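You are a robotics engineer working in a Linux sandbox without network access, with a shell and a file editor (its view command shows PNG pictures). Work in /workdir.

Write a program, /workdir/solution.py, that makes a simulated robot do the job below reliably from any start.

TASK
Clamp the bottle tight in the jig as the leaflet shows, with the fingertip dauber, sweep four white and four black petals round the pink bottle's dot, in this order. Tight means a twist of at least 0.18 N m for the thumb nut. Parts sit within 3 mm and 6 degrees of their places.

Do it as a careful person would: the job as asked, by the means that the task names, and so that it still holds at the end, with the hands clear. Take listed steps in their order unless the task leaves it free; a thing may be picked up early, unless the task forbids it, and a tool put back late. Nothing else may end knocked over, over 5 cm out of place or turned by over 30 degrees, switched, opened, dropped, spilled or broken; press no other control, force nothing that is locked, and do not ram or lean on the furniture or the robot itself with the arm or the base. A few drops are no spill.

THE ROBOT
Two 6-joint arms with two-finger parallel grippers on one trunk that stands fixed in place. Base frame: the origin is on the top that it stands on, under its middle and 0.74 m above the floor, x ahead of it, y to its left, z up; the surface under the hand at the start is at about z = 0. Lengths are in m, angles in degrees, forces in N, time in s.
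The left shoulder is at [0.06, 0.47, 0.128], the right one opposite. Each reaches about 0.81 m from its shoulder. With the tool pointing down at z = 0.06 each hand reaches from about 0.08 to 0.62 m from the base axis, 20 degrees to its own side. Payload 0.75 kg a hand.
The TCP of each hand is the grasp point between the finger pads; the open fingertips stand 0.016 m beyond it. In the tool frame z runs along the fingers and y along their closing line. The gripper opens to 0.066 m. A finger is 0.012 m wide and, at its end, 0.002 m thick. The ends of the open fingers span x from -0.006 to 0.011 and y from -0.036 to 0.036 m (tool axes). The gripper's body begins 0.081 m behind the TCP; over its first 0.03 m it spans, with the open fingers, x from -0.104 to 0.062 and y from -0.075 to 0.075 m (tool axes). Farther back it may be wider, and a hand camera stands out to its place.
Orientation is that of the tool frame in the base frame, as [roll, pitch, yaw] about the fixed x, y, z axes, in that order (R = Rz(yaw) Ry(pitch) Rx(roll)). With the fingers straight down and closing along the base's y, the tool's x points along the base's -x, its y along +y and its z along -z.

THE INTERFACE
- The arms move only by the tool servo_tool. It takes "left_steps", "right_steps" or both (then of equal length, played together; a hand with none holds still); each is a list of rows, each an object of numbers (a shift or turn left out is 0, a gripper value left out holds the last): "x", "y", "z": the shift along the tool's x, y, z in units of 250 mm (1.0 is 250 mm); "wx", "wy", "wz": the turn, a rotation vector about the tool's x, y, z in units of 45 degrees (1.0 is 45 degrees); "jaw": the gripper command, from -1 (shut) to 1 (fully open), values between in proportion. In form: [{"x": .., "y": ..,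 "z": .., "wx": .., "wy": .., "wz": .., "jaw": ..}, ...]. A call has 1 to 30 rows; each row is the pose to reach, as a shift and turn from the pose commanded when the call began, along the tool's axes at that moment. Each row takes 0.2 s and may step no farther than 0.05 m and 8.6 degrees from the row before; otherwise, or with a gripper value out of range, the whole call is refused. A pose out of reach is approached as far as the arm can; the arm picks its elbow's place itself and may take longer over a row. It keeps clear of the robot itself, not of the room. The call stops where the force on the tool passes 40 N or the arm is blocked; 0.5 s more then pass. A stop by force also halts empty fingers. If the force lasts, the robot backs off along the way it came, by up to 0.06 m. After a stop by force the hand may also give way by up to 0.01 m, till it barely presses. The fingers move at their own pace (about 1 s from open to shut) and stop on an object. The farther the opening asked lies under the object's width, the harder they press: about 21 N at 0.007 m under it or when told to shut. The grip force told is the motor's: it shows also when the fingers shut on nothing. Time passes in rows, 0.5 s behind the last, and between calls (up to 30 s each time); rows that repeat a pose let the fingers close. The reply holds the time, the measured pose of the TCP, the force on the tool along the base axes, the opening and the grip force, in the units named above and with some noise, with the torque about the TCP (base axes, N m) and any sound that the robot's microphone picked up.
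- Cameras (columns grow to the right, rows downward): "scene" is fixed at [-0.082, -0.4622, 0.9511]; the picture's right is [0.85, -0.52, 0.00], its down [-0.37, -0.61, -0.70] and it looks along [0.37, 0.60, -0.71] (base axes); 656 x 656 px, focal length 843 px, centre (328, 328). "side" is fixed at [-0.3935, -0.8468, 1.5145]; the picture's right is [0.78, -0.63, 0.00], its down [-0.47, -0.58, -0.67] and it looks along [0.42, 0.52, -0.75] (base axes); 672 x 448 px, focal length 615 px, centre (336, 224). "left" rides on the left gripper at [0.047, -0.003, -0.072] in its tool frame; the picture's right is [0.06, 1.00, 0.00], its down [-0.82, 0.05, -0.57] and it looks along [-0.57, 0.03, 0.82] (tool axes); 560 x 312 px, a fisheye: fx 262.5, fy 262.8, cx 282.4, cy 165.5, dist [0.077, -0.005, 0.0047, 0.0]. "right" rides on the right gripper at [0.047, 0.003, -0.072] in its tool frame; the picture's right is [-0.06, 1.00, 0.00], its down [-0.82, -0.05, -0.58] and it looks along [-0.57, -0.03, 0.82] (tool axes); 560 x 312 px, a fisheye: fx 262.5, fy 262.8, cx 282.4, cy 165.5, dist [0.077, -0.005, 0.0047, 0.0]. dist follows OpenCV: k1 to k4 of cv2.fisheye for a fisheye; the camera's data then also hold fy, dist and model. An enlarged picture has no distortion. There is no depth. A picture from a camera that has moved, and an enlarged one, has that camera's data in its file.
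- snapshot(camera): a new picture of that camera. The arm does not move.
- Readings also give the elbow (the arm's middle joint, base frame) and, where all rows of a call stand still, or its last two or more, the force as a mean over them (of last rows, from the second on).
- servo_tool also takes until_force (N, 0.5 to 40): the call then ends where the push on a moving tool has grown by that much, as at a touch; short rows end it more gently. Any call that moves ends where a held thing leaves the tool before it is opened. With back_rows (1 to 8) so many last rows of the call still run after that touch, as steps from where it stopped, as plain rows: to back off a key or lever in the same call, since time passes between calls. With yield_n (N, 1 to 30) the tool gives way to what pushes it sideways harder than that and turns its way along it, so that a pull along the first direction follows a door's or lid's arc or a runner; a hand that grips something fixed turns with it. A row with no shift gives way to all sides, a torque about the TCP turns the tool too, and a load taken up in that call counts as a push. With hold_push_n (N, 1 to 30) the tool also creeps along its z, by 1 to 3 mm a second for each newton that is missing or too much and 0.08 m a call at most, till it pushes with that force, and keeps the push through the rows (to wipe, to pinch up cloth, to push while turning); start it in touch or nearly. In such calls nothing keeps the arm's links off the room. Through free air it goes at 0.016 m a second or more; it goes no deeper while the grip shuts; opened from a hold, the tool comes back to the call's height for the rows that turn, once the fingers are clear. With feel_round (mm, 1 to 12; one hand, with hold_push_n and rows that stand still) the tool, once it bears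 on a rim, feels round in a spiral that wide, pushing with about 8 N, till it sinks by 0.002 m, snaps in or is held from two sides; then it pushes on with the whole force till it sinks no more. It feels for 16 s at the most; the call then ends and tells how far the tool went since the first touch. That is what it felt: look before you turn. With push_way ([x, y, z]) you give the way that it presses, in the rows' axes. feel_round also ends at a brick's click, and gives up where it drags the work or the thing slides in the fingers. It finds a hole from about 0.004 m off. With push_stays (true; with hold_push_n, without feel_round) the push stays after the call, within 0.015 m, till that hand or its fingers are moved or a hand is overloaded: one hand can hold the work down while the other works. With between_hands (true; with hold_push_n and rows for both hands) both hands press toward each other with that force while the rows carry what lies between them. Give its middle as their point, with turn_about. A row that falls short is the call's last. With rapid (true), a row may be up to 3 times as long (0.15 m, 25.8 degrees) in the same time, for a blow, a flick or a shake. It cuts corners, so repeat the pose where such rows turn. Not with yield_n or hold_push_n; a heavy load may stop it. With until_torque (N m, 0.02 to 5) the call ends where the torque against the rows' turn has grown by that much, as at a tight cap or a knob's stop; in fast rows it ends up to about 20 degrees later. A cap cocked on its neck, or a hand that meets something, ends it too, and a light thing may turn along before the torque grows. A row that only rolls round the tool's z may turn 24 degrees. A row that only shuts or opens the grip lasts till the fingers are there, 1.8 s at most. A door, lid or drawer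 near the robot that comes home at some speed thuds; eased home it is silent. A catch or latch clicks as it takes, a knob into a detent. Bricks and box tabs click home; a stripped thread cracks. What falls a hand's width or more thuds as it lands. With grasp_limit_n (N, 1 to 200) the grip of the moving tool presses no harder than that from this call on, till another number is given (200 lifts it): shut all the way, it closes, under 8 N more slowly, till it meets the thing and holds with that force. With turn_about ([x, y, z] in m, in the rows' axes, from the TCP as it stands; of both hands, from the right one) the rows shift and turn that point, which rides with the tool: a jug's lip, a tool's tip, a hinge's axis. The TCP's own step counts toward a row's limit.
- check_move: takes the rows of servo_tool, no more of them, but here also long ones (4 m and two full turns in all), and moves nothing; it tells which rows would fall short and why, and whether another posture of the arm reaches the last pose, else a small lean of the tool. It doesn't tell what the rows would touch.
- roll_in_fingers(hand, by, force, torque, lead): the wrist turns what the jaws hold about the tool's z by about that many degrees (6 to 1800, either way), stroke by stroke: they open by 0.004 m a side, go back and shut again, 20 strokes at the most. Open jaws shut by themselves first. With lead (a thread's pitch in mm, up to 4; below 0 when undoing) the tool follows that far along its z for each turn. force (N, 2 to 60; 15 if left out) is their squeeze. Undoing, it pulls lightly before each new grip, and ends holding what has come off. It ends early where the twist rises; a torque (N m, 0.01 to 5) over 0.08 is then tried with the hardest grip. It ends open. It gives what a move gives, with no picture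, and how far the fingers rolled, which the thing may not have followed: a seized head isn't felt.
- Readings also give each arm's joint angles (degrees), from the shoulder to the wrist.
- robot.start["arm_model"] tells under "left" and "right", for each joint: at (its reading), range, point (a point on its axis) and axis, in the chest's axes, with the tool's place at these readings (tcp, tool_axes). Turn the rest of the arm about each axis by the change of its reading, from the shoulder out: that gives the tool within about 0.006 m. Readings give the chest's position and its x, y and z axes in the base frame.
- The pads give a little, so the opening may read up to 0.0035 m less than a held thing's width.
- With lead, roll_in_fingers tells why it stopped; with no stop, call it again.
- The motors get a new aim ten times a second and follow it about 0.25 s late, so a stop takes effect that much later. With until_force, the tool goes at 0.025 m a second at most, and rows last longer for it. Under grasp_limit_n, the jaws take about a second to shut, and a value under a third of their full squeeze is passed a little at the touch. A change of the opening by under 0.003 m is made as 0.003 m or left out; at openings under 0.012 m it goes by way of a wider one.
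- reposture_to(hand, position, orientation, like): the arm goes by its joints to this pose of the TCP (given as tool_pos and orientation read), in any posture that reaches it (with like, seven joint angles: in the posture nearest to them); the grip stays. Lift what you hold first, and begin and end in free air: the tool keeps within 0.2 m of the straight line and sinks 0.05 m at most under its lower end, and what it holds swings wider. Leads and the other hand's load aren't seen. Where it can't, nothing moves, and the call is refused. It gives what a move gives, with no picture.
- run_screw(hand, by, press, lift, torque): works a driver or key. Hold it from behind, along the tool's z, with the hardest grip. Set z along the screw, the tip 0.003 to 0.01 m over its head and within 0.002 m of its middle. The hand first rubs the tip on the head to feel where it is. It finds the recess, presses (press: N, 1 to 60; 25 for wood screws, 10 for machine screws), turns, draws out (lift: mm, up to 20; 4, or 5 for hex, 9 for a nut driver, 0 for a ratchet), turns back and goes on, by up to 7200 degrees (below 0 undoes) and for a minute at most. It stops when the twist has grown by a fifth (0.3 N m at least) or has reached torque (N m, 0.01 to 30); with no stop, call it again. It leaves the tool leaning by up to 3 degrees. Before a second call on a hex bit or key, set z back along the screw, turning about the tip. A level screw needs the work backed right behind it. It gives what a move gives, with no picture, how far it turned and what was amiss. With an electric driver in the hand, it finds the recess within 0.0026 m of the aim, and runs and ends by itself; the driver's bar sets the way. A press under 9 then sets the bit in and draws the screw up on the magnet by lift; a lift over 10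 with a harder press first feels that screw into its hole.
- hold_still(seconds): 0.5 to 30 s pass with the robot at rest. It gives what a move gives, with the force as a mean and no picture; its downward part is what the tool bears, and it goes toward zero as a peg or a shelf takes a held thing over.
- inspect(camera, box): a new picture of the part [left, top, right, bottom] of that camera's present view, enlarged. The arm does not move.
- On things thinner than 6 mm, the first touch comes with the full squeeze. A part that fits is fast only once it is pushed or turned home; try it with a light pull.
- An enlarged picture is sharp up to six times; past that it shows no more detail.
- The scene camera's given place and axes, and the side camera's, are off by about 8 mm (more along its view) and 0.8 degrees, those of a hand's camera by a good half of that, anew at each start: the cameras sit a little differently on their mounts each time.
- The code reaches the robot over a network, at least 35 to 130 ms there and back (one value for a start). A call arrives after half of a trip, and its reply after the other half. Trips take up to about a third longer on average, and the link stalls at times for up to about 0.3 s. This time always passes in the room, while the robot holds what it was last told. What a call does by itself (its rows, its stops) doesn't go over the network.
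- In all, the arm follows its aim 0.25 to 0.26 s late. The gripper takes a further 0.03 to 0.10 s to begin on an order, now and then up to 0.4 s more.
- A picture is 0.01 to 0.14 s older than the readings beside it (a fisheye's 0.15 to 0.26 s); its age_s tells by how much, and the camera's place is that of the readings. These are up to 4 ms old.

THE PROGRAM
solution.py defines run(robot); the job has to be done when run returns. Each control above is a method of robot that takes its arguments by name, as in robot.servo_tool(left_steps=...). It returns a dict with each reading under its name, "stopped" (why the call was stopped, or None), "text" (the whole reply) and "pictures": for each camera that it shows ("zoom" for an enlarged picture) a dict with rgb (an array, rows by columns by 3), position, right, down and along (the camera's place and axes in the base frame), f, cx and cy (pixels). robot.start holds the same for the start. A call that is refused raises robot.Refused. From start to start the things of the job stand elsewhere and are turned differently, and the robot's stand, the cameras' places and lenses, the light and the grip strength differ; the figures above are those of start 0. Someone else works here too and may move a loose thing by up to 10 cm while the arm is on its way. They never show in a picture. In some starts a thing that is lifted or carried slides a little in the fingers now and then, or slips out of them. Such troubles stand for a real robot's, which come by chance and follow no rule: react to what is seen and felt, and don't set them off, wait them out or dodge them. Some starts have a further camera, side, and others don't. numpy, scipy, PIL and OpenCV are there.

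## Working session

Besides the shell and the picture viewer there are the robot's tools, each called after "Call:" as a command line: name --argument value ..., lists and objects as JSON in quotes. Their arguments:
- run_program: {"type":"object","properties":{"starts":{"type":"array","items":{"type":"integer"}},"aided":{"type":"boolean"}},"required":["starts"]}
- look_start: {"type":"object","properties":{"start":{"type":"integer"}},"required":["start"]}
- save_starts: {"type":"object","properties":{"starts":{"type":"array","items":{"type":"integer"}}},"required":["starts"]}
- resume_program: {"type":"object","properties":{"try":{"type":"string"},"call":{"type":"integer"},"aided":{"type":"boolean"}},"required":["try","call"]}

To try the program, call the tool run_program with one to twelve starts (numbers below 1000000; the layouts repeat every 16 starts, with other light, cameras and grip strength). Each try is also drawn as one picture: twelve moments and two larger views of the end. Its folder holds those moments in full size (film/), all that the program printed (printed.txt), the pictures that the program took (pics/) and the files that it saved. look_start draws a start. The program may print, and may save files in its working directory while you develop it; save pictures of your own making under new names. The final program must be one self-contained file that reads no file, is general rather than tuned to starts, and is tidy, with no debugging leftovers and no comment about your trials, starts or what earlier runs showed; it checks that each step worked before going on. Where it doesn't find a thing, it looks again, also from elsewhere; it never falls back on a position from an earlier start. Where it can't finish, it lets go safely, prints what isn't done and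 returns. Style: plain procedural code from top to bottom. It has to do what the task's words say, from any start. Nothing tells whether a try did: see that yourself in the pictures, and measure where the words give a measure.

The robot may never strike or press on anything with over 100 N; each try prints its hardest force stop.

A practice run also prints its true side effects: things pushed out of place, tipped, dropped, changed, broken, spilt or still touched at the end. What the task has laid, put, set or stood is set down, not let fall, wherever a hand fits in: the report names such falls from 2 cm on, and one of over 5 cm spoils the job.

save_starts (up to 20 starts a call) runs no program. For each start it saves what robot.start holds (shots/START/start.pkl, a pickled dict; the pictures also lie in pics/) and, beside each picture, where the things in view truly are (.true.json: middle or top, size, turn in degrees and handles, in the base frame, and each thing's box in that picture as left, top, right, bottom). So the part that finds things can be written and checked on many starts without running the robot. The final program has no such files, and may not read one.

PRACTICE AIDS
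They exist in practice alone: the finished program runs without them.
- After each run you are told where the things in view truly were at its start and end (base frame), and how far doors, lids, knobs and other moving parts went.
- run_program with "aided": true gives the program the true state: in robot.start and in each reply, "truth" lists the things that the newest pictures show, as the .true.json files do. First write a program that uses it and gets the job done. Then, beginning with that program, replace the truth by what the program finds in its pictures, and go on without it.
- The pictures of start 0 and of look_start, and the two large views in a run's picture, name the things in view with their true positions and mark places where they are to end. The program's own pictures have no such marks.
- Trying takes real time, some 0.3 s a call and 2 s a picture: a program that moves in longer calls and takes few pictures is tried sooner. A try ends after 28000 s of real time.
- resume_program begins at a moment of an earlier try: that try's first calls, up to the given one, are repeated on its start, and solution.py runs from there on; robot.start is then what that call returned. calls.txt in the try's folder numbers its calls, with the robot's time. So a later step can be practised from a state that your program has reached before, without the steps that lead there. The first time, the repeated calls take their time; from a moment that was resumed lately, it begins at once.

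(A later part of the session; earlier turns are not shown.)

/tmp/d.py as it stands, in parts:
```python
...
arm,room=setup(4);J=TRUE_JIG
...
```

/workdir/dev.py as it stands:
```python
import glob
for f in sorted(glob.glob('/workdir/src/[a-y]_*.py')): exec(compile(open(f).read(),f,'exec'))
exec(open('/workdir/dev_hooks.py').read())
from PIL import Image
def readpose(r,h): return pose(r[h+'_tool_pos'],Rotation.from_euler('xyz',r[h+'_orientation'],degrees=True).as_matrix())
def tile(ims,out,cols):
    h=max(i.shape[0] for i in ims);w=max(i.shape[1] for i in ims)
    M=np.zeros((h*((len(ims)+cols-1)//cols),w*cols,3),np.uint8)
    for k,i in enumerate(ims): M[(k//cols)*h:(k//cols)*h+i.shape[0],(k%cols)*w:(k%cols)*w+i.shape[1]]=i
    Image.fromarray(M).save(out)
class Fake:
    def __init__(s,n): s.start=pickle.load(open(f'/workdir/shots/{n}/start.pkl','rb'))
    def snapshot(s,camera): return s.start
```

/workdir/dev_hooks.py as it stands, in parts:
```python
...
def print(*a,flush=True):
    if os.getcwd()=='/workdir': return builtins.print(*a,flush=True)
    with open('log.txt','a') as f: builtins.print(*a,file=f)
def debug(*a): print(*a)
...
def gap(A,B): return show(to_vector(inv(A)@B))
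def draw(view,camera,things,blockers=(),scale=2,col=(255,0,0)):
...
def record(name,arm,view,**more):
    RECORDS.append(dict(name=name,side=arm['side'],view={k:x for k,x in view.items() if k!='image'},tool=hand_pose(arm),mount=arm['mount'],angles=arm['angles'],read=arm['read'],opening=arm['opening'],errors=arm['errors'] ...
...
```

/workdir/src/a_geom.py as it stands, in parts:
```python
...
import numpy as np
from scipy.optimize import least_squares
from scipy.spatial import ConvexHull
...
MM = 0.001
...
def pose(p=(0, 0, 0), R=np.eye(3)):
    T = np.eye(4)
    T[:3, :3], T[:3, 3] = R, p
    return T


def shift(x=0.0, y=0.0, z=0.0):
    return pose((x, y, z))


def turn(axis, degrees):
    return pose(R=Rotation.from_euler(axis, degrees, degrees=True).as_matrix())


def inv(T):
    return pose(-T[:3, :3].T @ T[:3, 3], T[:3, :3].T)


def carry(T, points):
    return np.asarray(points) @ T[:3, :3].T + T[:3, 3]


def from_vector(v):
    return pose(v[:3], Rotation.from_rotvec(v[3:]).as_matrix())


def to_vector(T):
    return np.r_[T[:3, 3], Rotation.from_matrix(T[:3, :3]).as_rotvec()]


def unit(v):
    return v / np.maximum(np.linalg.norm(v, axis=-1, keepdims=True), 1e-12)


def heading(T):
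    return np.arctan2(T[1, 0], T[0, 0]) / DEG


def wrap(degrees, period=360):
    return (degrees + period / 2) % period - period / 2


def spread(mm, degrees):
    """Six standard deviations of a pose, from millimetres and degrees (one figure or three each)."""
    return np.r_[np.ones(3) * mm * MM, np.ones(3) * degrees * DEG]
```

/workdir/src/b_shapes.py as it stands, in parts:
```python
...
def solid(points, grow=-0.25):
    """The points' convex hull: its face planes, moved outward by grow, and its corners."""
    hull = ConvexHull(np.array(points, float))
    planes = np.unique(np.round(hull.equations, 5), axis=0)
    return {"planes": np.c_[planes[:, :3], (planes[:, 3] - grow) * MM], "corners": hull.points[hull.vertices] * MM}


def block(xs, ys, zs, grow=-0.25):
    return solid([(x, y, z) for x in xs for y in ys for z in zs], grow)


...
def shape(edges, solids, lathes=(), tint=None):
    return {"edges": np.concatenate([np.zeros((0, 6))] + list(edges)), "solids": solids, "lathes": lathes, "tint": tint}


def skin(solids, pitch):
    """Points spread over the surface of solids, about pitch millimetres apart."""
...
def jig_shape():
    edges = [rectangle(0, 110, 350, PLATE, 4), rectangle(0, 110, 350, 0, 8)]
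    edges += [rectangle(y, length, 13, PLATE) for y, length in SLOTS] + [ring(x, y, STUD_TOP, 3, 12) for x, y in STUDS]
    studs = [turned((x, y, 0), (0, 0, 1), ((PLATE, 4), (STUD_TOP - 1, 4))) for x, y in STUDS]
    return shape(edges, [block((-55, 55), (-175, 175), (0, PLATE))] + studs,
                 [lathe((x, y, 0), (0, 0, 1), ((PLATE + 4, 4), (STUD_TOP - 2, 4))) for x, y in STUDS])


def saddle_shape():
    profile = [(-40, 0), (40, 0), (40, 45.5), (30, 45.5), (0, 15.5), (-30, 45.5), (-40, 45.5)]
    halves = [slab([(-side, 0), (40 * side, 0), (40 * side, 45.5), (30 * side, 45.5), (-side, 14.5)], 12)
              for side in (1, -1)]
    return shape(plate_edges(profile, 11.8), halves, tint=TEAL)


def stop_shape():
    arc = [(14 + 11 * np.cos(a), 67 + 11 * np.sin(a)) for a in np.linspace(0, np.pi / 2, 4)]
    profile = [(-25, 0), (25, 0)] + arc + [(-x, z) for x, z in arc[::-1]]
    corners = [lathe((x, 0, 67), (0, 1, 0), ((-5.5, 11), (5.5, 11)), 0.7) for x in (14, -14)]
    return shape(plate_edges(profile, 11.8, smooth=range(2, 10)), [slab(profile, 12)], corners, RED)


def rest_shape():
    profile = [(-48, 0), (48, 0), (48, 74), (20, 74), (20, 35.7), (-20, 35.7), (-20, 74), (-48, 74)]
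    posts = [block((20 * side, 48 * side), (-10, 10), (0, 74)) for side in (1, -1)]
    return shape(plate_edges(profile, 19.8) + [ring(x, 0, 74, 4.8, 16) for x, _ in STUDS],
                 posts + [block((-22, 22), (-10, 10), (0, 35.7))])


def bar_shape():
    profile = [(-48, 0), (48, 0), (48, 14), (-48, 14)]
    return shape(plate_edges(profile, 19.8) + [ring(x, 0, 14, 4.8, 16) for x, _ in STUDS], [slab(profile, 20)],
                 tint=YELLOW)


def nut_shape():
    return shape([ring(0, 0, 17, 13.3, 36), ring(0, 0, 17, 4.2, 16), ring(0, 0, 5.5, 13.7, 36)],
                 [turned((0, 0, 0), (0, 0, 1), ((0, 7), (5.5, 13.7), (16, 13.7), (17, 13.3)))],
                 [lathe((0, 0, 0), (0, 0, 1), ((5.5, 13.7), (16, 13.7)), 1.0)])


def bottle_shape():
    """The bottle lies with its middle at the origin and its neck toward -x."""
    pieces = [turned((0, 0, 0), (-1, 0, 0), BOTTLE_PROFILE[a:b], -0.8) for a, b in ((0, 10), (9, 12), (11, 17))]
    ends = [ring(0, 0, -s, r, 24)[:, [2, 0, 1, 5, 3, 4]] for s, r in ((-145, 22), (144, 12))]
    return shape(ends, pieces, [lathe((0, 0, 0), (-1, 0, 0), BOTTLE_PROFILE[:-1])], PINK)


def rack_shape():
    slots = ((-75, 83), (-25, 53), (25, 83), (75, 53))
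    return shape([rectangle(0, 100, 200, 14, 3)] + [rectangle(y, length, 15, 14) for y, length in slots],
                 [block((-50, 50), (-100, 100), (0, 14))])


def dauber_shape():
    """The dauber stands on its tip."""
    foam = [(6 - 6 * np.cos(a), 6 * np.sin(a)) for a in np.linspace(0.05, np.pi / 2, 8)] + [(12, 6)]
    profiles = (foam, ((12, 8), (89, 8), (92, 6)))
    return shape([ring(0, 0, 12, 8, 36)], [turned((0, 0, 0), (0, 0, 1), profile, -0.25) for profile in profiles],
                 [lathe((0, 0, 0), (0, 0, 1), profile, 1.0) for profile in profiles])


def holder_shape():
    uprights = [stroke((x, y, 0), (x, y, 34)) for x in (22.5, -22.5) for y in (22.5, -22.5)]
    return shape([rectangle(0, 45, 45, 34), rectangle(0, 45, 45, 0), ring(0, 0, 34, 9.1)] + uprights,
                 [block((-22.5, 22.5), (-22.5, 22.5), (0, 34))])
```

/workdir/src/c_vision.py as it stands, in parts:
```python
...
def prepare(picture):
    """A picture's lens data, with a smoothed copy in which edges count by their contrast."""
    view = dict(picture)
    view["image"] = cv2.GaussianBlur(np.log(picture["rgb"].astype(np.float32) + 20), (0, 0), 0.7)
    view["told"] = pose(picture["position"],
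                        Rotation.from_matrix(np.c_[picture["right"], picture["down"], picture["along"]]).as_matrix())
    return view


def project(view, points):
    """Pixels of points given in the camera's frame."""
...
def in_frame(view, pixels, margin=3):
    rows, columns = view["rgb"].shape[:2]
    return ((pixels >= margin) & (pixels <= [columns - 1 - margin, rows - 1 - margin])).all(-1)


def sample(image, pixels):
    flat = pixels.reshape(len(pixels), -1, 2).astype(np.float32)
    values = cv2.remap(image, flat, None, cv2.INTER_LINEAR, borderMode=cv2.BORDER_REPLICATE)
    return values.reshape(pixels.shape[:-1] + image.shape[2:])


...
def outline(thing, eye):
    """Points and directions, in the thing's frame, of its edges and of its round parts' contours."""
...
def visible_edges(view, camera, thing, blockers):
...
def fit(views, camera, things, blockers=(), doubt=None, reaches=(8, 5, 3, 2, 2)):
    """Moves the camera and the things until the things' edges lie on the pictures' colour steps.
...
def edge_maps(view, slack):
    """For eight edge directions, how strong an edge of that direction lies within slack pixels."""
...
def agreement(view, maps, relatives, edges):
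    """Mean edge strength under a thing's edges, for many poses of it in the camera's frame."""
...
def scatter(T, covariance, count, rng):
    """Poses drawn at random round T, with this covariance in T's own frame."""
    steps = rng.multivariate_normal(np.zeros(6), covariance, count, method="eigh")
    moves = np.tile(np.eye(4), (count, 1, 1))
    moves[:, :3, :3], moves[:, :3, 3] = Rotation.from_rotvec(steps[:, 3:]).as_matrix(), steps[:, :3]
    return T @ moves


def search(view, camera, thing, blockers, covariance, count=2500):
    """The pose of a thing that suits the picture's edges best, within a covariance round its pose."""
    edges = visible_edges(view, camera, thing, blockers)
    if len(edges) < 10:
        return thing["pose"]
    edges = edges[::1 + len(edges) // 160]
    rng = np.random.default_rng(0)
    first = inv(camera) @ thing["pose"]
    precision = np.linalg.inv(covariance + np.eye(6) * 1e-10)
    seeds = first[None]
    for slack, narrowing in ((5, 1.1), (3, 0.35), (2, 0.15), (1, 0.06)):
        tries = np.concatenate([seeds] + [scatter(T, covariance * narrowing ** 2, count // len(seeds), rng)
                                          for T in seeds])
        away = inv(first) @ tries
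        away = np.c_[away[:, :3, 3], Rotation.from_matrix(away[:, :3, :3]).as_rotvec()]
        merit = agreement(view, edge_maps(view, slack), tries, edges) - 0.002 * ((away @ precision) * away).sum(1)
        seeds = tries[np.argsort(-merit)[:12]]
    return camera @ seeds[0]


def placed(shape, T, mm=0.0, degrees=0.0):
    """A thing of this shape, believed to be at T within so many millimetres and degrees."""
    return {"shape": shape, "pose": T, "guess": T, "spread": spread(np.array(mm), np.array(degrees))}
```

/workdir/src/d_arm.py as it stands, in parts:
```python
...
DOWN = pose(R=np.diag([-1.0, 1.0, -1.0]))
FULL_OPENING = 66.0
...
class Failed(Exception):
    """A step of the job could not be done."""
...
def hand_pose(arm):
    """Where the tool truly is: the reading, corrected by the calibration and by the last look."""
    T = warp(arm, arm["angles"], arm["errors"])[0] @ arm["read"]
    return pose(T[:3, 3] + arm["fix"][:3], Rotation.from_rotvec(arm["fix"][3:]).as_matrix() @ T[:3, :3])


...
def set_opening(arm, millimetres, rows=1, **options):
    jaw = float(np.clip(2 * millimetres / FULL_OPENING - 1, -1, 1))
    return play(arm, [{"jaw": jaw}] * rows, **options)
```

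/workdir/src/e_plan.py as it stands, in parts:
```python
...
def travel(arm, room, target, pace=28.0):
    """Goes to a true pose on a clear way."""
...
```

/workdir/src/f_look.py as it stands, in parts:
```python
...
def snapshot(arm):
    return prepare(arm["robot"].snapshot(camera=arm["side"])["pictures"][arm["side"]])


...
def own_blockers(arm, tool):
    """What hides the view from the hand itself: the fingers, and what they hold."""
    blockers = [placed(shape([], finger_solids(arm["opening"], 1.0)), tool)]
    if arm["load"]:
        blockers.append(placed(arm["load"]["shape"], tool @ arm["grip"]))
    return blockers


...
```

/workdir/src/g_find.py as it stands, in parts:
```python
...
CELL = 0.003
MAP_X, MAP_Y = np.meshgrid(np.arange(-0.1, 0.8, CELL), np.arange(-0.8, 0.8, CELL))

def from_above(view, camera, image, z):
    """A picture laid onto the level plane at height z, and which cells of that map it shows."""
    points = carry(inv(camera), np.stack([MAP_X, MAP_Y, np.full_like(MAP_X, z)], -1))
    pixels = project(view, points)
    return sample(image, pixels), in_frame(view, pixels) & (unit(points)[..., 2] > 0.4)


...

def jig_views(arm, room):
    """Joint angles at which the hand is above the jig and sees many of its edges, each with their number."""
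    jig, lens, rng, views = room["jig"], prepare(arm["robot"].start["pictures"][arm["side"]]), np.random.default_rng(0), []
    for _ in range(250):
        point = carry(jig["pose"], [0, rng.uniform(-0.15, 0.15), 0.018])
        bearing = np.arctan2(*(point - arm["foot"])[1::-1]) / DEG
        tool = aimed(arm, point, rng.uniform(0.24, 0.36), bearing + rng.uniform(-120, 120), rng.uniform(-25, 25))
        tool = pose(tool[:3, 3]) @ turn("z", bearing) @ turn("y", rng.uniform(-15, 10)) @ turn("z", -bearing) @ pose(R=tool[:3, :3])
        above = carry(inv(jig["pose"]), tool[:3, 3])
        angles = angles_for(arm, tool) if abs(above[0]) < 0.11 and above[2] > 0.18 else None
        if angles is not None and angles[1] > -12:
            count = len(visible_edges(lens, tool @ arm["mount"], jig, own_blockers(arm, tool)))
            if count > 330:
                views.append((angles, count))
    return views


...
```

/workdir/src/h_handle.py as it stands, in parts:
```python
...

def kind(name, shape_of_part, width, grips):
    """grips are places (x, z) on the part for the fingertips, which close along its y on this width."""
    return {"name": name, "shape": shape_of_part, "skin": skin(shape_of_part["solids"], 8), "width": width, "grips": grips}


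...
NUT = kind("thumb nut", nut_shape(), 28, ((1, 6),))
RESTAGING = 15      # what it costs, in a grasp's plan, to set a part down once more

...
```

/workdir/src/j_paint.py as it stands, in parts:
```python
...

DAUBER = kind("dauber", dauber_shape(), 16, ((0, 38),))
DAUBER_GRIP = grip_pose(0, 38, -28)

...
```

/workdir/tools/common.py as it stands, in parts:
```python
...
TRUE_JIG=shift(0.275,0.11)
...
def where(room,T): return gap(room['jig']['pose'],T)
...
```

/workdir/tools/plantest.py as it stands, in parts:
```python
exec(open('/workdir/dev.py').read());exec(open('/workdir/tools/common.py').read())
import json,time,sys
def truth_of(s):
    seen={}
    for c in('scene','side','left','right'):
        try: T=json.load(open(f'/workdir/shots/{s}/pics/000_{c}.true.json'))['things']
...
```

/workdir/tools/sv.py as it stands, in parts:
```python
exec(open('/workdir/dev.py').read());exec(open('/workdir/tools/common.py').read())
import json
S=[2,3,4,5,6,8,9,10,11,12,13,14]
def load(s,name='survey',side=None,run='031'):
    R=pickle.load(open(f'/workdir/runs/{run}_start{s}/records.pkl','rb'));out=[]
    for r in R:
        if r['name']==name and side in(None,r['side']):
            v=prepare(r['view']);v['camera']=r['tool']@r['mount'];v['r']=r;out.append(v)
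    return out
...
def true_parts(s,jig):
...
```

```bash
cd /workdir; cat tools/plantest.py; python3 - <<'E'
import re
p='/workdir/src/c_vision.py';s=open(p).read()
old=s[s.index('def search(view'):s.index('def placed(')]
new='''def climb(first, covariance, merit, count):
    """The pose of the highest merit round a first one, by ever narrower random tries; merit gets them and a slack."""
    rng, seeds = np.random.default_rng(0), first[None]
    for slack, narrowing in ((5, 1.1), (3, 0.35), (2, 0.15), (1, 0.06)):
        tries = np.concatenate([seeds] + [scatter(T, covariance * narrowing ** 2, count // len(seeds), rng)
                                          for T in seeds])
        seeds = tries[np.argsort(-merit(tries, slack))[:12]]
    return seeds[0]


def search(view, camera, thing, blockers, covariance, count=2500):
    """The pose of a thing that suits the picture's edges best, within a covariance round its pose."""
    edges = visible_edges(view, camera, thing, blockers)
    if len(edges) < 10:
        return thing["pose"]
    edges, precision = edges[::1 + len(edges) // 160], np.linalg.inv(covariance + np.eye(6) * 1e-10)

    def merit(tries, slack):
        away = inv(thing["pose"]) @ tries
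        away = np.c_[away[:, :3, 3], Rotation.from_matrix(away[:, :3, :3]).as_rotvec()]
        return agreement(view, edge_maps(view, slack), inv(camera) @ tries, edges) - 0.002 * ((away @ precision) * away).sum(1)

    return climb(thing["pose"], covariance, merit, count)


'''
s=s.replace(old,new)
s=s.replace('''    view["told"] = pose(picture["position"],
                        Rotation.from_matrix(np.c_[picture["right"], picture["down"], picture["along"]]).as_matrix())
''','''    view["told"] = pose(picture["position"],
                        Rotation.from_matrix(np.c_[picture["right"], picture["down"], picture["along"]]).as_matrix())
    view["camera"], view["open"] = view["told"], np.ones(picture["rgb"].shape[:2], np.uint8)
''')
open(p,'w').write(s)

p='/workdir/src/g_find.py';s=open(p).read()
old=s[s.index('def from_above('):s.index('def jig_views(')]
new='''def shown_at(view, image, points):
    """An image's values where these points of the room lie in its view, and which of them it shows."""
    points = carry(inv(view["camera"]), points)
    pixels = project(view, points)
    return sample(image, pixels), in_frame(view, pixels) & (unit(points)[..., 2] > 0.4) & (sample(view["open"], pixels) > 0)


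def level(z):
    return np.stack([MAP_X, MAP_Y, np.full_like(MAP_X, z)], -1)


def share(views, images, points):
    """The mean of the images' values at points, over the views that show them; a lone view counts less."""
    values, shown = map(np.array, zip(*[shown_at(view, image, points) for view, image in zip(views, images)]))
    return (values * shown).sum(0) / (shown.sum(0) + 0.3)


def find_flat(views, shape_of_thing, allowed=True):
    """The pose on the table at which the long edges of a flat thing's top suit the pictures best."""
    heights, counts = np.unique(shape_of_thing["edges"][:, 2], return_counts=True)
    edges = shape_of_thing["edges"][shape_of_thing["edges"][:, 2] == heights[counts.argmax()]][::4]
    laid_out = [shown_at(view, view["image"], level(edges[0, 2])) for view in views]
    maps = sum(edge_maps({"image": image}, 1) * shown for image, shown in laid_out) / (sum(shown for _, shown in laid_out) + 0.3)
    border = int(np.linalg.norm(edges[:, :2], axis=1).max() / CELL) + 2
    maps = np.pad(np.float32(maps * allowed), ((0, 0), (border, border), (border, border)))
    rows, columns = MAP_X.shape
    results = []
    for yaw in range(0, 360, 2):
        R = turn("z", yaw)[:3, :3]
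        cells, along = np.round(edges[:, :3] @ R.T / CELL).astype(int) + border, edges[:, 3:] @ R.T
        bins = np.round(np.arctan2(-along[:, 0], along[:, 1]) * 8 / np.pi).astype(int) % 8
        merit = sum(maps[k, v:v + rows, u:u + columns] for k, (u, v, _) in zip(bins, cells))
        best = np.unravel_index(merit.argmax(), merit.shape)
        results.append((merit[best], shift(MAP_X[best], MAP_Y[best]) @ turn("z", yaw)))
    return max(results, key=lambda result: result[0])[1]


def find_jig(robot):
    """The jig as one of the fixed cameras shows it."""
    for camera in [name for name in ("scene", "side") if name in robot.start["pictures"]] * 2:
        view = prepare(robot.snapshot(camera=camera)["pictures"][camera])
        jig = placed(jig_shape(), find_flat([view], jig_shape()), (30, 30, 0), (0, 0, 3))
        fit([view], view["told"], [jig], doubt=np.diag(spread(8, 0.8) ** 2))
        debug("jig by", camera, jig["match"], jig["pose"][:3, 3] / MM, heading(jig["pose"]))
        if jig["match"] > 0.55:
            return placed(jig["shape"], jig["pose"])
    raise Failed("the jig was not found")


'''
s=s.replace(old,new)
open(p,'w').write(s)

p='/workdir/src/h_handle.py';s=open(p).read()
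old=s[s.index('def kind('):s.index('RESTAGING = 15')]
s=s.replace(old,'')
open(p,'w').write(s)

p='/workdir/src/j_paint.py';s=open(p).read()
s=s.replace('DAUBER = kind("dauber", dauber_shape(), 16, ((0, 38),))\n','')
open(p,'w').write(s)

p='/workdir/src/b_shapes.py';s=open(p).read()
s+='''

def kind(name, shape_of_part, colour, width, grips=(), height=0.0):
    """A sort of part.

    colour gives the ranges of its lightness, redness and yellowness, as logarithms and beside the table's wood.
    grips are places (x, z) on the part for the fingertips, which close along its y on this width.
    height is that of its origin over the table.
    """
    return {"name": name, "shape": shape_of_part, "skin": skin(shape_of_part["solids"], 8), "colour": colour,
            "width": width, "grips": grips, "height": height * MM}


ANY = (-9, 9)
WOOD, PAPER = (ANY, (-0.07, 0.25), (-0.12, 0.2)), ((-0.45, 9), (-0.26, -0.07), (-0.31, -0.13))
WHITE, BLACK = ((0.15, 9), (-0.3, -0.07), (-0.4, -0.15)), ((-9, -0.8), (-0.3, -0.08), (-0.4, -0.17))
SADDLE = kind("saddle", saddle_shape(), (ANY, (-9, -0.3), (-9, -0.13)), 12, ((24, 25), (32, 33), (-24, 25)))
STOP = kind("end stop", stop_shape(), (ANY, (0.32, 9), ANY), 12, ((4, 42), (4, 60)))
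REST = kind("neck rest", rest_shape(), ((-9, -0.25), (-0.08, 0.22), (-0.24, 0.12)), 20, ((0, 26), (34, 62)))
BOTTLE = kind("bottle", bottle_shape(), ((-0.4, 9), (-0.13, 0.1), (-9, -0.29)), 44, height=40)
BAR = kind("clamp bar", bar_shape(), (ANY, (-0.2, 0.2), (0.22, 9)), 20, ((10, 5), (10, 8), (-10, 5), (-10, 8)))
NUT = kind("thumb nut", nut_shape(), ((-9, -0.2), (-0.27, -0.07), (-0.4, -0.14)), 28, ((1, 6),))
DAUBER = kind("dauber", dauber_shape(), (ANY, (-9, -0.22), (-0.08, 9)), 16, height=4)
HOLDER = kind("dauber's block", holder_shape(), WOOD, 45)
'''
open(p,'w').write(s)
E
cat > src/g_survey.py <<'E'

# ---------------------------------------------------------------- surveying the table

# Places to look from: degrees inward from straight ahead of an arm's foot, distance from it, and the hand's lean.
NEAR_FAN = ((82, 0.27, 25), (62, 0.27, 25), (42, 0.27, 25), (22, 0.27, 25), (2, 0.27, 25))
FAR_FAN = ((5, 0.39, 10), (28, 0.41, 10), (50, 0.42, 10))


def with_tones(arm, view):
    """Adds to a hand camera's view where it truly was, what the hand hides, and its colours beside the wood's."""
    view["camera"] = hand_pose(arm) @ arm["mount"]
    for blocker in own_blockers(arm, np.eye(4)):
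        for body in blocker["shape"]["solids"]:
            pixels = project(view, carry(inv(arm["mount"]) @ blocker["pose"], skin([body], 4)))
            cv2.fillConvexPoly(view["open"], cv2.convexHull(pixels.round().astype(np.int32)), 0)
    tones = view["image"] @ np.float32([[1 / 3, 1, 0], [1 / 3, -1, 1], [1 / 3, 0, -1]])
    warm = (view["open"] > 0) & (tones[..., 2] > 0) & (np.abs(tones[..., 1] + tones[..., 2] - 0.6) < 0.3)
    view["tones"] = tones - np.median(tones[warm], 0)
    return view


def of_colour(view, colour):
    """How surely, from 0 to 1, each pixel lies within a colour's ranges."""
    low, high = np.float32(colour).T
    return np.clip(0.5 + np.minimum(view["tones"] - low, high - view["tones"]) / np.float32([0.2, 0.06, 0.06]), 0, 1).min(-1)


def look_round(arm, room, fan, aside=0.0):
    """Views of the table from a fan of high places; aside, in degrees, gives other places than the usual ones."""
    views = []
    set_opening(arm, FULL_OPENING, 2)
    for bearing, radius, lean in fan:
        place = pose(arm["foot"] + arm["errors"][10:] * MM) @ turn("z", -np.sign(arm["foot"][1]) * (bearing + aside))
        travel(arm, room, place @ shift(radius, 0, 0.25) @ turn("z", 2 * aside) @ turn("y", lean) @ DOWN)
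        views.append(with_tones(arm, snapshot(arm)))
        record("survey", arm, views[-1], jig=room["jig"]["pose"], foot=arm["foot"])
    return views


def find_walls(views):
    """The cards that lean at the back of the table and the wall at its left, from where the wood ends in something pale."""
    paper, wood = (share(views, [of_colour(view, colour) for view in views], level(0)) for colour in (PAPER, WOOD))
    votes = paper - 3 * (wood > 0.5)
    back, left = (np.cumsum(np.flip(votes, axis), axis) for axis in (1, 0))
    feet = np.where(back.max(1) > 5, MAP_X[0, ::-1][back.argmax(1)], MAP_X.max())
    feet = grey_opening(median_filter(feet, 9), 61) / MM
    solids, first = [], 0
    for k in range(1, len(feet) + 1):
        if k == len(feet) or np.ptp(feet[first:k + 1]) > 7:
            foot, ends = feet[first:k].min() - 3, (MAP_Y[first, 0] / MM - 3, MAP_Y[k - 1, 0] / MM + 3)
            solids.append(solid([(x, y, z) for x, z in ((foot, 0), (foot + 65, 280), (1000, 0), (1000, 280)) for y in ends]))
            first = k
    if (left.max(0) > 20).sum() > 30:
        wall = np.median(MAP_Y[::-1, 0][left.argmax(0)][left.max(0) > 20]) / MM
        solids += [block((-600, 1000), (wall - margin, 1000), (z, 1000)) for margin, z in ((0, -10), (47, 250))]
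    return [placed(shape([], solids), np.eye(4))]


def refine(views, thing, blockers):
    """Fits a standing thing's edges in each view that shows it, and takes their middle. Returns how many views agree."""
    steps = []
    for view in views:
        seen = placed(thing["shape"], thing["pose"], (4, 4, 0), (0, 0, 4))
        edges = carry(thing["pose"], outline(thing, view["camera"][:3, 3])[:, :3])
        if shown_at(view, view["open"], edges)[1].mean() > 0.8:
            fit([view], view["camera"], [seen], blockers, reaches=(4, 3, 2))
            if seen["match"] > 0.7:
                steps.append(to_vector(inv(thing["pose"]) @ seen["pose"]))
    if steps:
        thing["pose"] = thing["pose"] @ from_vector(np.median(steps, 0))
    return len(steps)


def covers(thing, points, margin):
    """Which points lie over a thing, within a margin."""
    corners = np.concatenate([body["corners"] for body in thing["shape"]["solids"]])[:, :2]
    points = carry(inv(thing["pose"]), points)[..., :2]
    return ((points > corners.min(0) - margin) & (points < corners.max(0) + margin)).all(-1)


def find_rack(views, room):
    rack = placed(rack_shape(), find_flat(views, rack_shape(), open_table(room)))
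    return [rack] if refine(views, rack, []) else []


def open_table(room):
    """The cells of the map that are neither on the jig nor behind a wall."""
    cells = level(0.001)
    free = ~covers(room["jig"], cells, 0.004)
    for body in room["walls"][0]["shape"]["solids"]:
        free &= (cells @ body["planes"][:, :3].T + body["planes"][:, 3]).max(-1) > 0
    return free


def find_parts(views, room, sort, count):
    """Up to so many upright parts of a sort: the places where the views agree on its colour and its edges."""
    images = [of_colour(view, sort["colour"]) for view in views]
    points = sort["skin"][np.random.default_rng(0).permutation(len(sort["skin"]))[:70]]
    size = np.linalg.norm(points[:, :2], axis=1).max()
    evidence = share(views, images, level(sort["height"] + points[:, 2].mean())) * open_table(room)
    evidence, found = cv2.GaussianBlur(evidence, (0, 0), 2), []
    for _ in range(count + 6):
        cell = np.unravel_index(evidence.argmax(), evidence.shape)
        if evidence[cell] < 0.2:
            break
        first = shift(MAP_X[cell], MAP_Y[cell], sort["height"])
        if any(covers(rack, first[:3, 3], 0) for rack in room["fixtures"][1:]):
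            first = shift(z=4 * MM) @ first

        def merit(tries, _):
            return share(views, images, points @ tries[:, :3, :3].transpose(0, 2, 1) + tries[:, None, :3, 3]).mean(1)

        part = {**placed(sort["shape"], climb(first, np.diag([size / 2, size / 2, 0, 0, 0, 2]) ** 2, merit, 700)), "kind": sort}
        evidence[covers(part, level(0), 0.02) | (np.hypot(MAP_X - first[0, 3], MAP_Y - first[1, 3]) < 0.02)] = 0
        fitting = merit(part["pose"][None], 0)[0]
        agreeing = refine(views, part, room["parts"]) if fitting > 0.4 else 0
        debug("   ", sort["name"], where(room, part["pose"])[[0, 1, 2, 5]], "colour %.2f" % fitting, "views", agreeing)
        if agreeing and not any(covers(other, part["pose"][:3, 3], 0) for _, other in found):
            found.append((fitting + 0.1 * min(agreeing, 3), part))
    return [part for _, part in sorted(found, key=lambda entry: -entry[0])[:count]]
E
sed -i 's/^from scipy.optimize import least_squares/from scipy.ndimage import grey_opening, median_filter\nfrom scipy.optimize import least_squares/' src/a_geom.py
python3 - <<'E'
p='/workdir/tools/sv.py';s=open(p).read()
s=s.replace("v=prepare(r['view']);v['camera']=r['tool']@r['mount'];v['r']=r;out.append(v)","v=prepare(r['view']);v['r']=r;out.append(with_tones(dict(T=r['tool'],mount=r['mount'],opening=r['opening'],load=None),v))")
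s=s.replace("import json\n","import json,time\nreal_hand_pose=hand_pose\ndef hand_pose(arm): return arm['T'] if 'T' in arm else real_hand_pose(arm)\n")
open(p,'w').write(s)
E
cat > /tmp/v2.py <<'E'
import sys
exec(open('/workdir/tools/sv.py').read())
for s in map(int,sys.argv[1:]):
    t0=time.time()
    L=load(s,side='left')[:8];R=load(s,side='right');J=L[0]['r']['jig'];jig=placed(jig_shape(),J);F=J@inv(TRUE_JIG)
    room=dict(jig=jig,fixtures=[jig],parts=[],walls=find_walls(L+R))
    print('START',s,'walls',[np.r_[carry(inv(F),b['corners']).min(0)[:2],carry(inv(F),b['corners']).max(0)[1]].round(3).tolist() for b in room['walls'][0]['shape']['solids']])
    rk=find_rack(L,room);room['fixtures']+=rk;print('  rack',[gap(F@shift(.43,.41),r['pose'])[[0,1,5]] for r in rk],time.time()-t0)
    P=true_parts(s,J)
    for k,n in((BOTTLE,1),(STOP,2),(SADDLE,2),(REST,1),(BAR,1),(NUT,2),(DAUBER,1)):
        got=find_parts(R if k is DAUBER else L,room,k,n);room['parts']+=got
        for p in P:
            if p['kind'] is k:
                g=min([gap(p['pose'],q['pose']) for q in got]+[np.ones(6)*999],key=lambda g:np.linalg.norm(g[:3]))
                print('  =',k['name'],g[:3],0 if k in(NUT,DAUBER) else round(wrap(g[5],360 if k is BOTTLE else 180),1),'BAD' if np.linalg.norm(g[:3])>5 else '')
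    print('  time',time.time()-t0)
E
python3 /tmp/v2.py 3 9
```

```text
exec(open('/workdir/dev.py').read());exec(open('/workdir/tools/common.py').read())
import json,time,sys
def truth_of(s):
    seen={}
    for c in('scene','side','left','right'):
        try: T=json.load(open(f'/workdir/shots/{s}/pics/000_{c}.true.json'))['things']
        except: continue
        for t in T: seen[(t['name'],tuple(t['centre']))]=t
    return list(seen.values())
def jump(arm,q): arm['angles']=q;arm['read']=forward(arm,q)[0][0];return {'stopped':None}
def swing(arm,goal,pace=0): return jump(arm,goal)
def setup(s):
    r=Fake(s);r.start['truth']=truth_of(s);arm=new_arm(r,'left');jig=placed(jig_shape(),TRUE_JIG);room=dict(jig=jig);truth_room(r,room);return arm,room
START 3 walls [[0.718, -0.81, -0.693], [0.706, -0.696, -0.684], [0.697, -0.687, -0.678], [0.691, -0.681, -0.672], [0.679, -0.675, -0.663], [0.67, -0.666, -0.657], [0.661, -0.66, -0.651], [0.655, -0.654, -0.645], [0.643, -0.648, -0.636], [0.631, -0.639, -0.627], [0.619, -0.63, -0.618], [0.61, -0.621, -0.612], [0.598, -0.615, -0.603], [0.59, -0.606, -0.597], [0.584, -0.6, -0.591], [0.572, -0.594, -0.582], [0.56, -0.585, -0.573], [0.548, -0.576, -0.564], [0.539, -0.567, -0.558], [0.527, -0.561, -0.42], [0.518, -0.423, -0.09], [0.515, -0.093, 0.327], [0.531, 0.324, 0.33], [0.558, 0.327, 0.333], [0.579, 0.33, 0.336], [0.588, 0.333, 0.633], [0.141, 0.63, 0.682], [0.132, 0.678, 0.724], [0.123, 0.72, 0.763], [0.114, 0.759, 0.796], [-0.593, 0.633, 0.995], [-0.593, 0.586, 0.995]]
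  rack [array([0.31, 1.38, 0.02])] 3.0179169178009033
    bottle [154.71  -5.45  40.   -90.23] colour 0.72 views 1
    bottle [154.86  -3.58  40.   -90.36] colour 0.72 views 1
    bottle [326.12 393.92  40.    15.01] colour 0.43 views 0
    bottle [328.59 390.68  40.    19.34] colour 0.43 views 0
    bottle [ 455.02  440.56   40.   -163.37] colour 0.44 views 0
    bottle [154.79  -4.25  40.   -90.29] colour 0.70 views 1
    bottle [154.57  -7.1   40.   -90.15] colour 0.71 views 1
  = bottle [-4.55 -0.29  0.  ] -0.2 
    end stop [ 156.8   377.23    4.   -179.29] colour 0.83 views 4
    end stop [155.49 276.46   4.   179.86] colour 0.84 views 6
    end stop [159.1  379.44   0.   179.88] colour 0.84 views 4
    end stop [162.18 381.36  -0.    -0.14] colour 0.79 views 2
    end stop [155.48 276.49   4.    -0.01] colour 0.83 views 6
    end stop [155.47 276.49   4.   180.  ] colour 0.84 views 6
    end stop [161.11 381.18   0.   179.71] colour 0.83 views 3
    end stop [ 161.41  279.08   -0.   -164.37] colour 0.77 views 0
  = end stop [ 1.8   2.23 -0.  ] 0.7 
  = end stop [ 0.49  1.46 -0.  ] -0.1 
    saddle [121.5  454.58  -0.    26.33] colour 0.81 views 4
    saddle [ 79.44 200.53  -0.   -74.3 ] colour 0.72 views 3
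    saddle [121.53 454.58  -0.    26.32] colour 0.81 views 4
  = saddle [-0.39  0.57 -0.  ] -0.3 
  = saddle [-2.48 -1.66 -0.  ] 0.3 
    neck rest [  45.13  338.71   -0.   -121.57] colour 0.83 views 0
    neck rest [283.99 404.98  -0.   -85.92] colour 0.52 views 0
    neck rest [  45.15  339.27   -0.   -121.03] colour 0.83 views 0
    neck rest [285.41 351.43  -0.   -75.99] colour 0.45 views 0
    neck rest [-316.58  197.23   -0.   -165.36] colour 0.35 views 0
    neck rest [ 51.64 351.76  -0.    57.41] colour 0.79 views 0
    neck rest [ 134.11 -307.72   -0.    -77.62] colour 0.37 views 0
  = neck rest [999. 999. 999.] -81.0 BAD
    clamp bar [ 16.76 413.57   0.   175.61] colour 0.87 views 3
  = clamp bar [-0.58 -2.62  0.  ] -0.4 
    thumb nut [-290.28 -132.56   -0.    179.14] colour 0.89 views 0
    thumb nut [-258.86  -77.16   -0.    165.56] colour 0.81 views 0
    thumb nut [-311.49 -123.9    -0.    -80.29] colour 0.86 views 0
    thumb nut [-290.23 -157.93   -0.     39.8 ] colour 0.88 views 0
    thumb nut [-274.36  -72.19   -0.    179.36] colour 0.79 views 0
    thumb nut [-106.71  243.55   -0.    130.37] colour 0.53 views 4
    thumb nut [-118.05  159.01   -0.   -143.99] colour 0.53 views 4
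    thumb nut [-301.1  -164.96   -0.    -38.66] colour 0.84 views 0
  = thumb nut [-0.05  0.02 -0.  ] 0 
  = thumb nut [-1.45 -0.63 -0.  ] 0 
    dauber [ 157.12 -234.28    4.     60.64] colour 0.51 views 2
    dauber [ 154.41 -206.87    4.    -89.6 ] colour 0.30 views 0
  = dauber [ 0.12  0.72 -0.  ] 0 
  time 14.750941514968872
START 9 walls [[0.725, -0.811, -0.702], [0.713, -0.706, -0.693], [0.701, -0.697, -0.684], [0.692, -0.688, -0.678], [0.686, -0.682, -0.672], [0.674, -0.676, -0.662], [0.665, -0.667, -0.656], [0.659, -0.661, -0.65], [0.647, -0.655, -0.641], [0.639, -0.646, -0.635], [0.633, -0.64, -0.629], [0.621, -0.634, -0.62], [0.609, -0.625, -0.611], [0.6, -0.616, -0.605], [0.594, -0.61, -0.599], [0.582, -0.604, -0.59], [0.573, -0.595, -0.584], [0.567, -0.589, -0.578], [0.555, -0.583, -0.569], [0.546, -0.574, -0.563], [0.54, -0.568, -0.557], [0.528, -0.562, -0.095], [0.51, -0.1, 0.326], [0.521, 0.32, 0.328], [0.551, 0.323, 0.331], [0.569, 0.326, 0.334], [0.59, 0.329, 0.631], [0.145, 0.626, 0.673], [0.136, 0.665, 0.715], [0.128, 0.707, 0.754], [0.119, 0.746, 0.79], [0.116, 0.782, 0.799], [-0.598, 0.626, 1.001], [-0.598, 0.579, 1.001]]
  rack [array([-0.4 , -1.34, -0.03])] 2.921255350112915
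    bottle [155.32  -7.78  40.   -90.09] colour 0.69 views 1
    bottle [329.92 392.66  40.    15.92] colour 0.45 views 0
    bottle [155.57 -82.82  40.    84.59] colour 0.65 views 0
    bottle [325.86 392.79  40.    14.06] colour 0.45 views 0
    bottle [ 438.24  480.26   40.   -145.36] colour 0.45 views 0
  = bottle [-2.22  0.32  0.  ] -0.1 
    end stop [ 157.24  378.25    4.   -178.75] colour 0.86 views 3
    end stop [ 155.71  275.63    4.   -179.89] colour 0.78 views 6
    end stop [ 157.36  378.36    0.   -179.28] colour 0.85 views 2
    end stop [155.62 275.63   4.     0.31] colour 0.76 views 6
    end stop [157.48 378.37   0.     1.59] colour 0.76 views 2
    end stop [ 155.75  273.28    0.   -179.59] colour 0.76 views 3
    end stop [ 157.36  378.35    0.   -179.1 ] colour 0.85 views 2
    end stop [155.76 275.64   4.   179.99] colour 0.78 views 6
  = end stop [2.24 3.25 0.  ] 1.3 
  = end stop [ 0.71  0.63 -0.  ] 0.1 
    saddle [149.13 166.18  -0.     6.84] colour 0.69 views 6
    saddle [ 147.99  166.6     4.   -173.13] colour 0.69 views 6
    saddle [ 148.16  166.61    4.   -173.11] colour 0.70 views 6
    saddle [148.2  166.61   4.     6.79] colour 0.70 views 6
    saddle [155.18 225.75   4.     0.22] colour 0.66 views 4
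  = saddle [-0.15 -0.17 -0.  ] -0.2 
  = saddle [ 0.18  0.75 -0.  ] 0.2 
    neck rest [ 56.5  283.82   0.   134.55] colour 0.84 views 2
    neck rest [284.73 404.15  -0.   -82.94] colour 0.56 views 0
    neck rest [ 140.5  -337.93    0.    -79.72] colour 0.32 views 0
    neck rest [289.15 349.34  -0.   -74.39] colour 0.49 views 0
    neck rest [ 86.17 272.5   -0.   -99.95] colour 0.65 views 0
    neck rest [ 55.49 282.55   4.   -45.45] colour 0.81 views 2
    neck rest [286.06 386.44  -0.   -85.86] colour 0.56 views 0
  = neck rest [ 0.93 -1.64  0.  ] -0.5 
    clamp bar [-33.88 437.34   0.    -2.59] colour 0.86 views 1
  = clamp bar [0.85 0.7  0.  ] 0.4 
    thumb nut [-285.37 -143.43    0.    130.87] colour 0.89 views 0
    thumb nut [-294.8  -135.54    0.     44.72] colour 0.85 views 0
    thumb nut [-289.16 -152.15    0.     -3.93] colour 0.88 views 0
    thumb nut [-133.44  140.49   -0.    171.85] colour 0.52 views 4
    thumb nut [-315.97 -128.03    0.    -88.94] colour 0.84 views 0
    thumb nut [ 38.79 382.35  -0.   107.97] colour 0.51 views 4
    thumb nut [-297.87 -164.86    0.   -118.99] colour 0.86 views 0
    thumb nut [-208.86 -387.93    0.    -77.66] colour 0.40 views 0
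  = thumb nut [ 0.54  0.38 -0.  ] 0 
  = thumb nut [ 1.13 -0.76 -0.  ] 0 
    dauber [ 159.16 -232.81    4.     59.71] colour 0.53 views 2
    dauber [ 159.4  -202.45    4.     40.52] colour 0.31 views 0
  = dauber [2.16 2.19 0.  ] 0 
  time 15.82652497291565
```

```bash
cd /workdir; cat > /tmp/v3.py <<'E'
import sys
exec(open('/workdir/tools/sv.py').read())
ims=[]
for s,k in((3,REST),(9,REST),(9,BAR),(3,BOTTLE)):
    L=load(s,side='left')[:8];J=L[0]['r']['jig'];P=true_parts(s,J);p=[p for p in P if p['kind'] is k][0]
    for v in L:
        seen=placed(p['shape'],p['pose'],(4,4,0),(0,0,4))
        edges = carry(p["pose"], outline(p, v["camera"][:3, 3])[:, :3]);sh=shown_at(v, v["open"], edges)[1].mean()
        if sh<.5: continue
        fit([v],v['camera'],[seen],[],reaches=(4,3,2));print(s,k['name'],'%.2f %.2f'%(sh,seen['match']),seen['count'],gap(p['pose'],seen['pose'])[[0,1,5]])
        im=draw(v,v['camera'],[seen],[],3);c=project(v,carry(inv(v['camera']),p['pose'][:3,3]+[0,0,.02]))*3
        im=cv2.getRectSubPix(im,(400,300),tuple(map(float,c)));ims.append(im)
tile(ims,'/tmp/m.png',4)
E
python3 /tmp/v3.py
```

```text
3 neck rest 1.00 0.92 446 [ 1.85 -1.54  0.07]
3 neck rest 1.00 0.97 429 [ 1.87 -1.03 -0.09]
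3 neck rest 0.95 0.91 388 [ 1.77 -0.25  0.54]
3 neck rest 1.00 0.94 371 [ 1.66  0.73 -1.21]
9 neck rest 0.81 0.92 328 [ 0.7  -5.92 -1.49]
9 neck rest 1.00 0.95 444 [ 1.49 -3.78 -0.21]
9 neck rest 0.68 0.71 442 [ 0.58 -1.   -0.16]
9 neck rest 1.00 0.82 442 [ 0.35  0.52 -0.62]
9 neck rest 0.75 0.73 435 [-0.2   1.61 -0.36]
9 clamp bar 0.86 1.00 222 [ 1.   -1.03  0.39]
9 clamp bar 1.00 0.98 254 [0.8  0.78 0.3 ]
3 bottle 0.68 0.98 131 [-5.88 -0.73 -0.42]
3 bottle 0.53 0.69 229 [-2.1  -0.81  0.25]
3 bottle 0.99 0.99 232 [-1.78 -0.51 -0.12]
```

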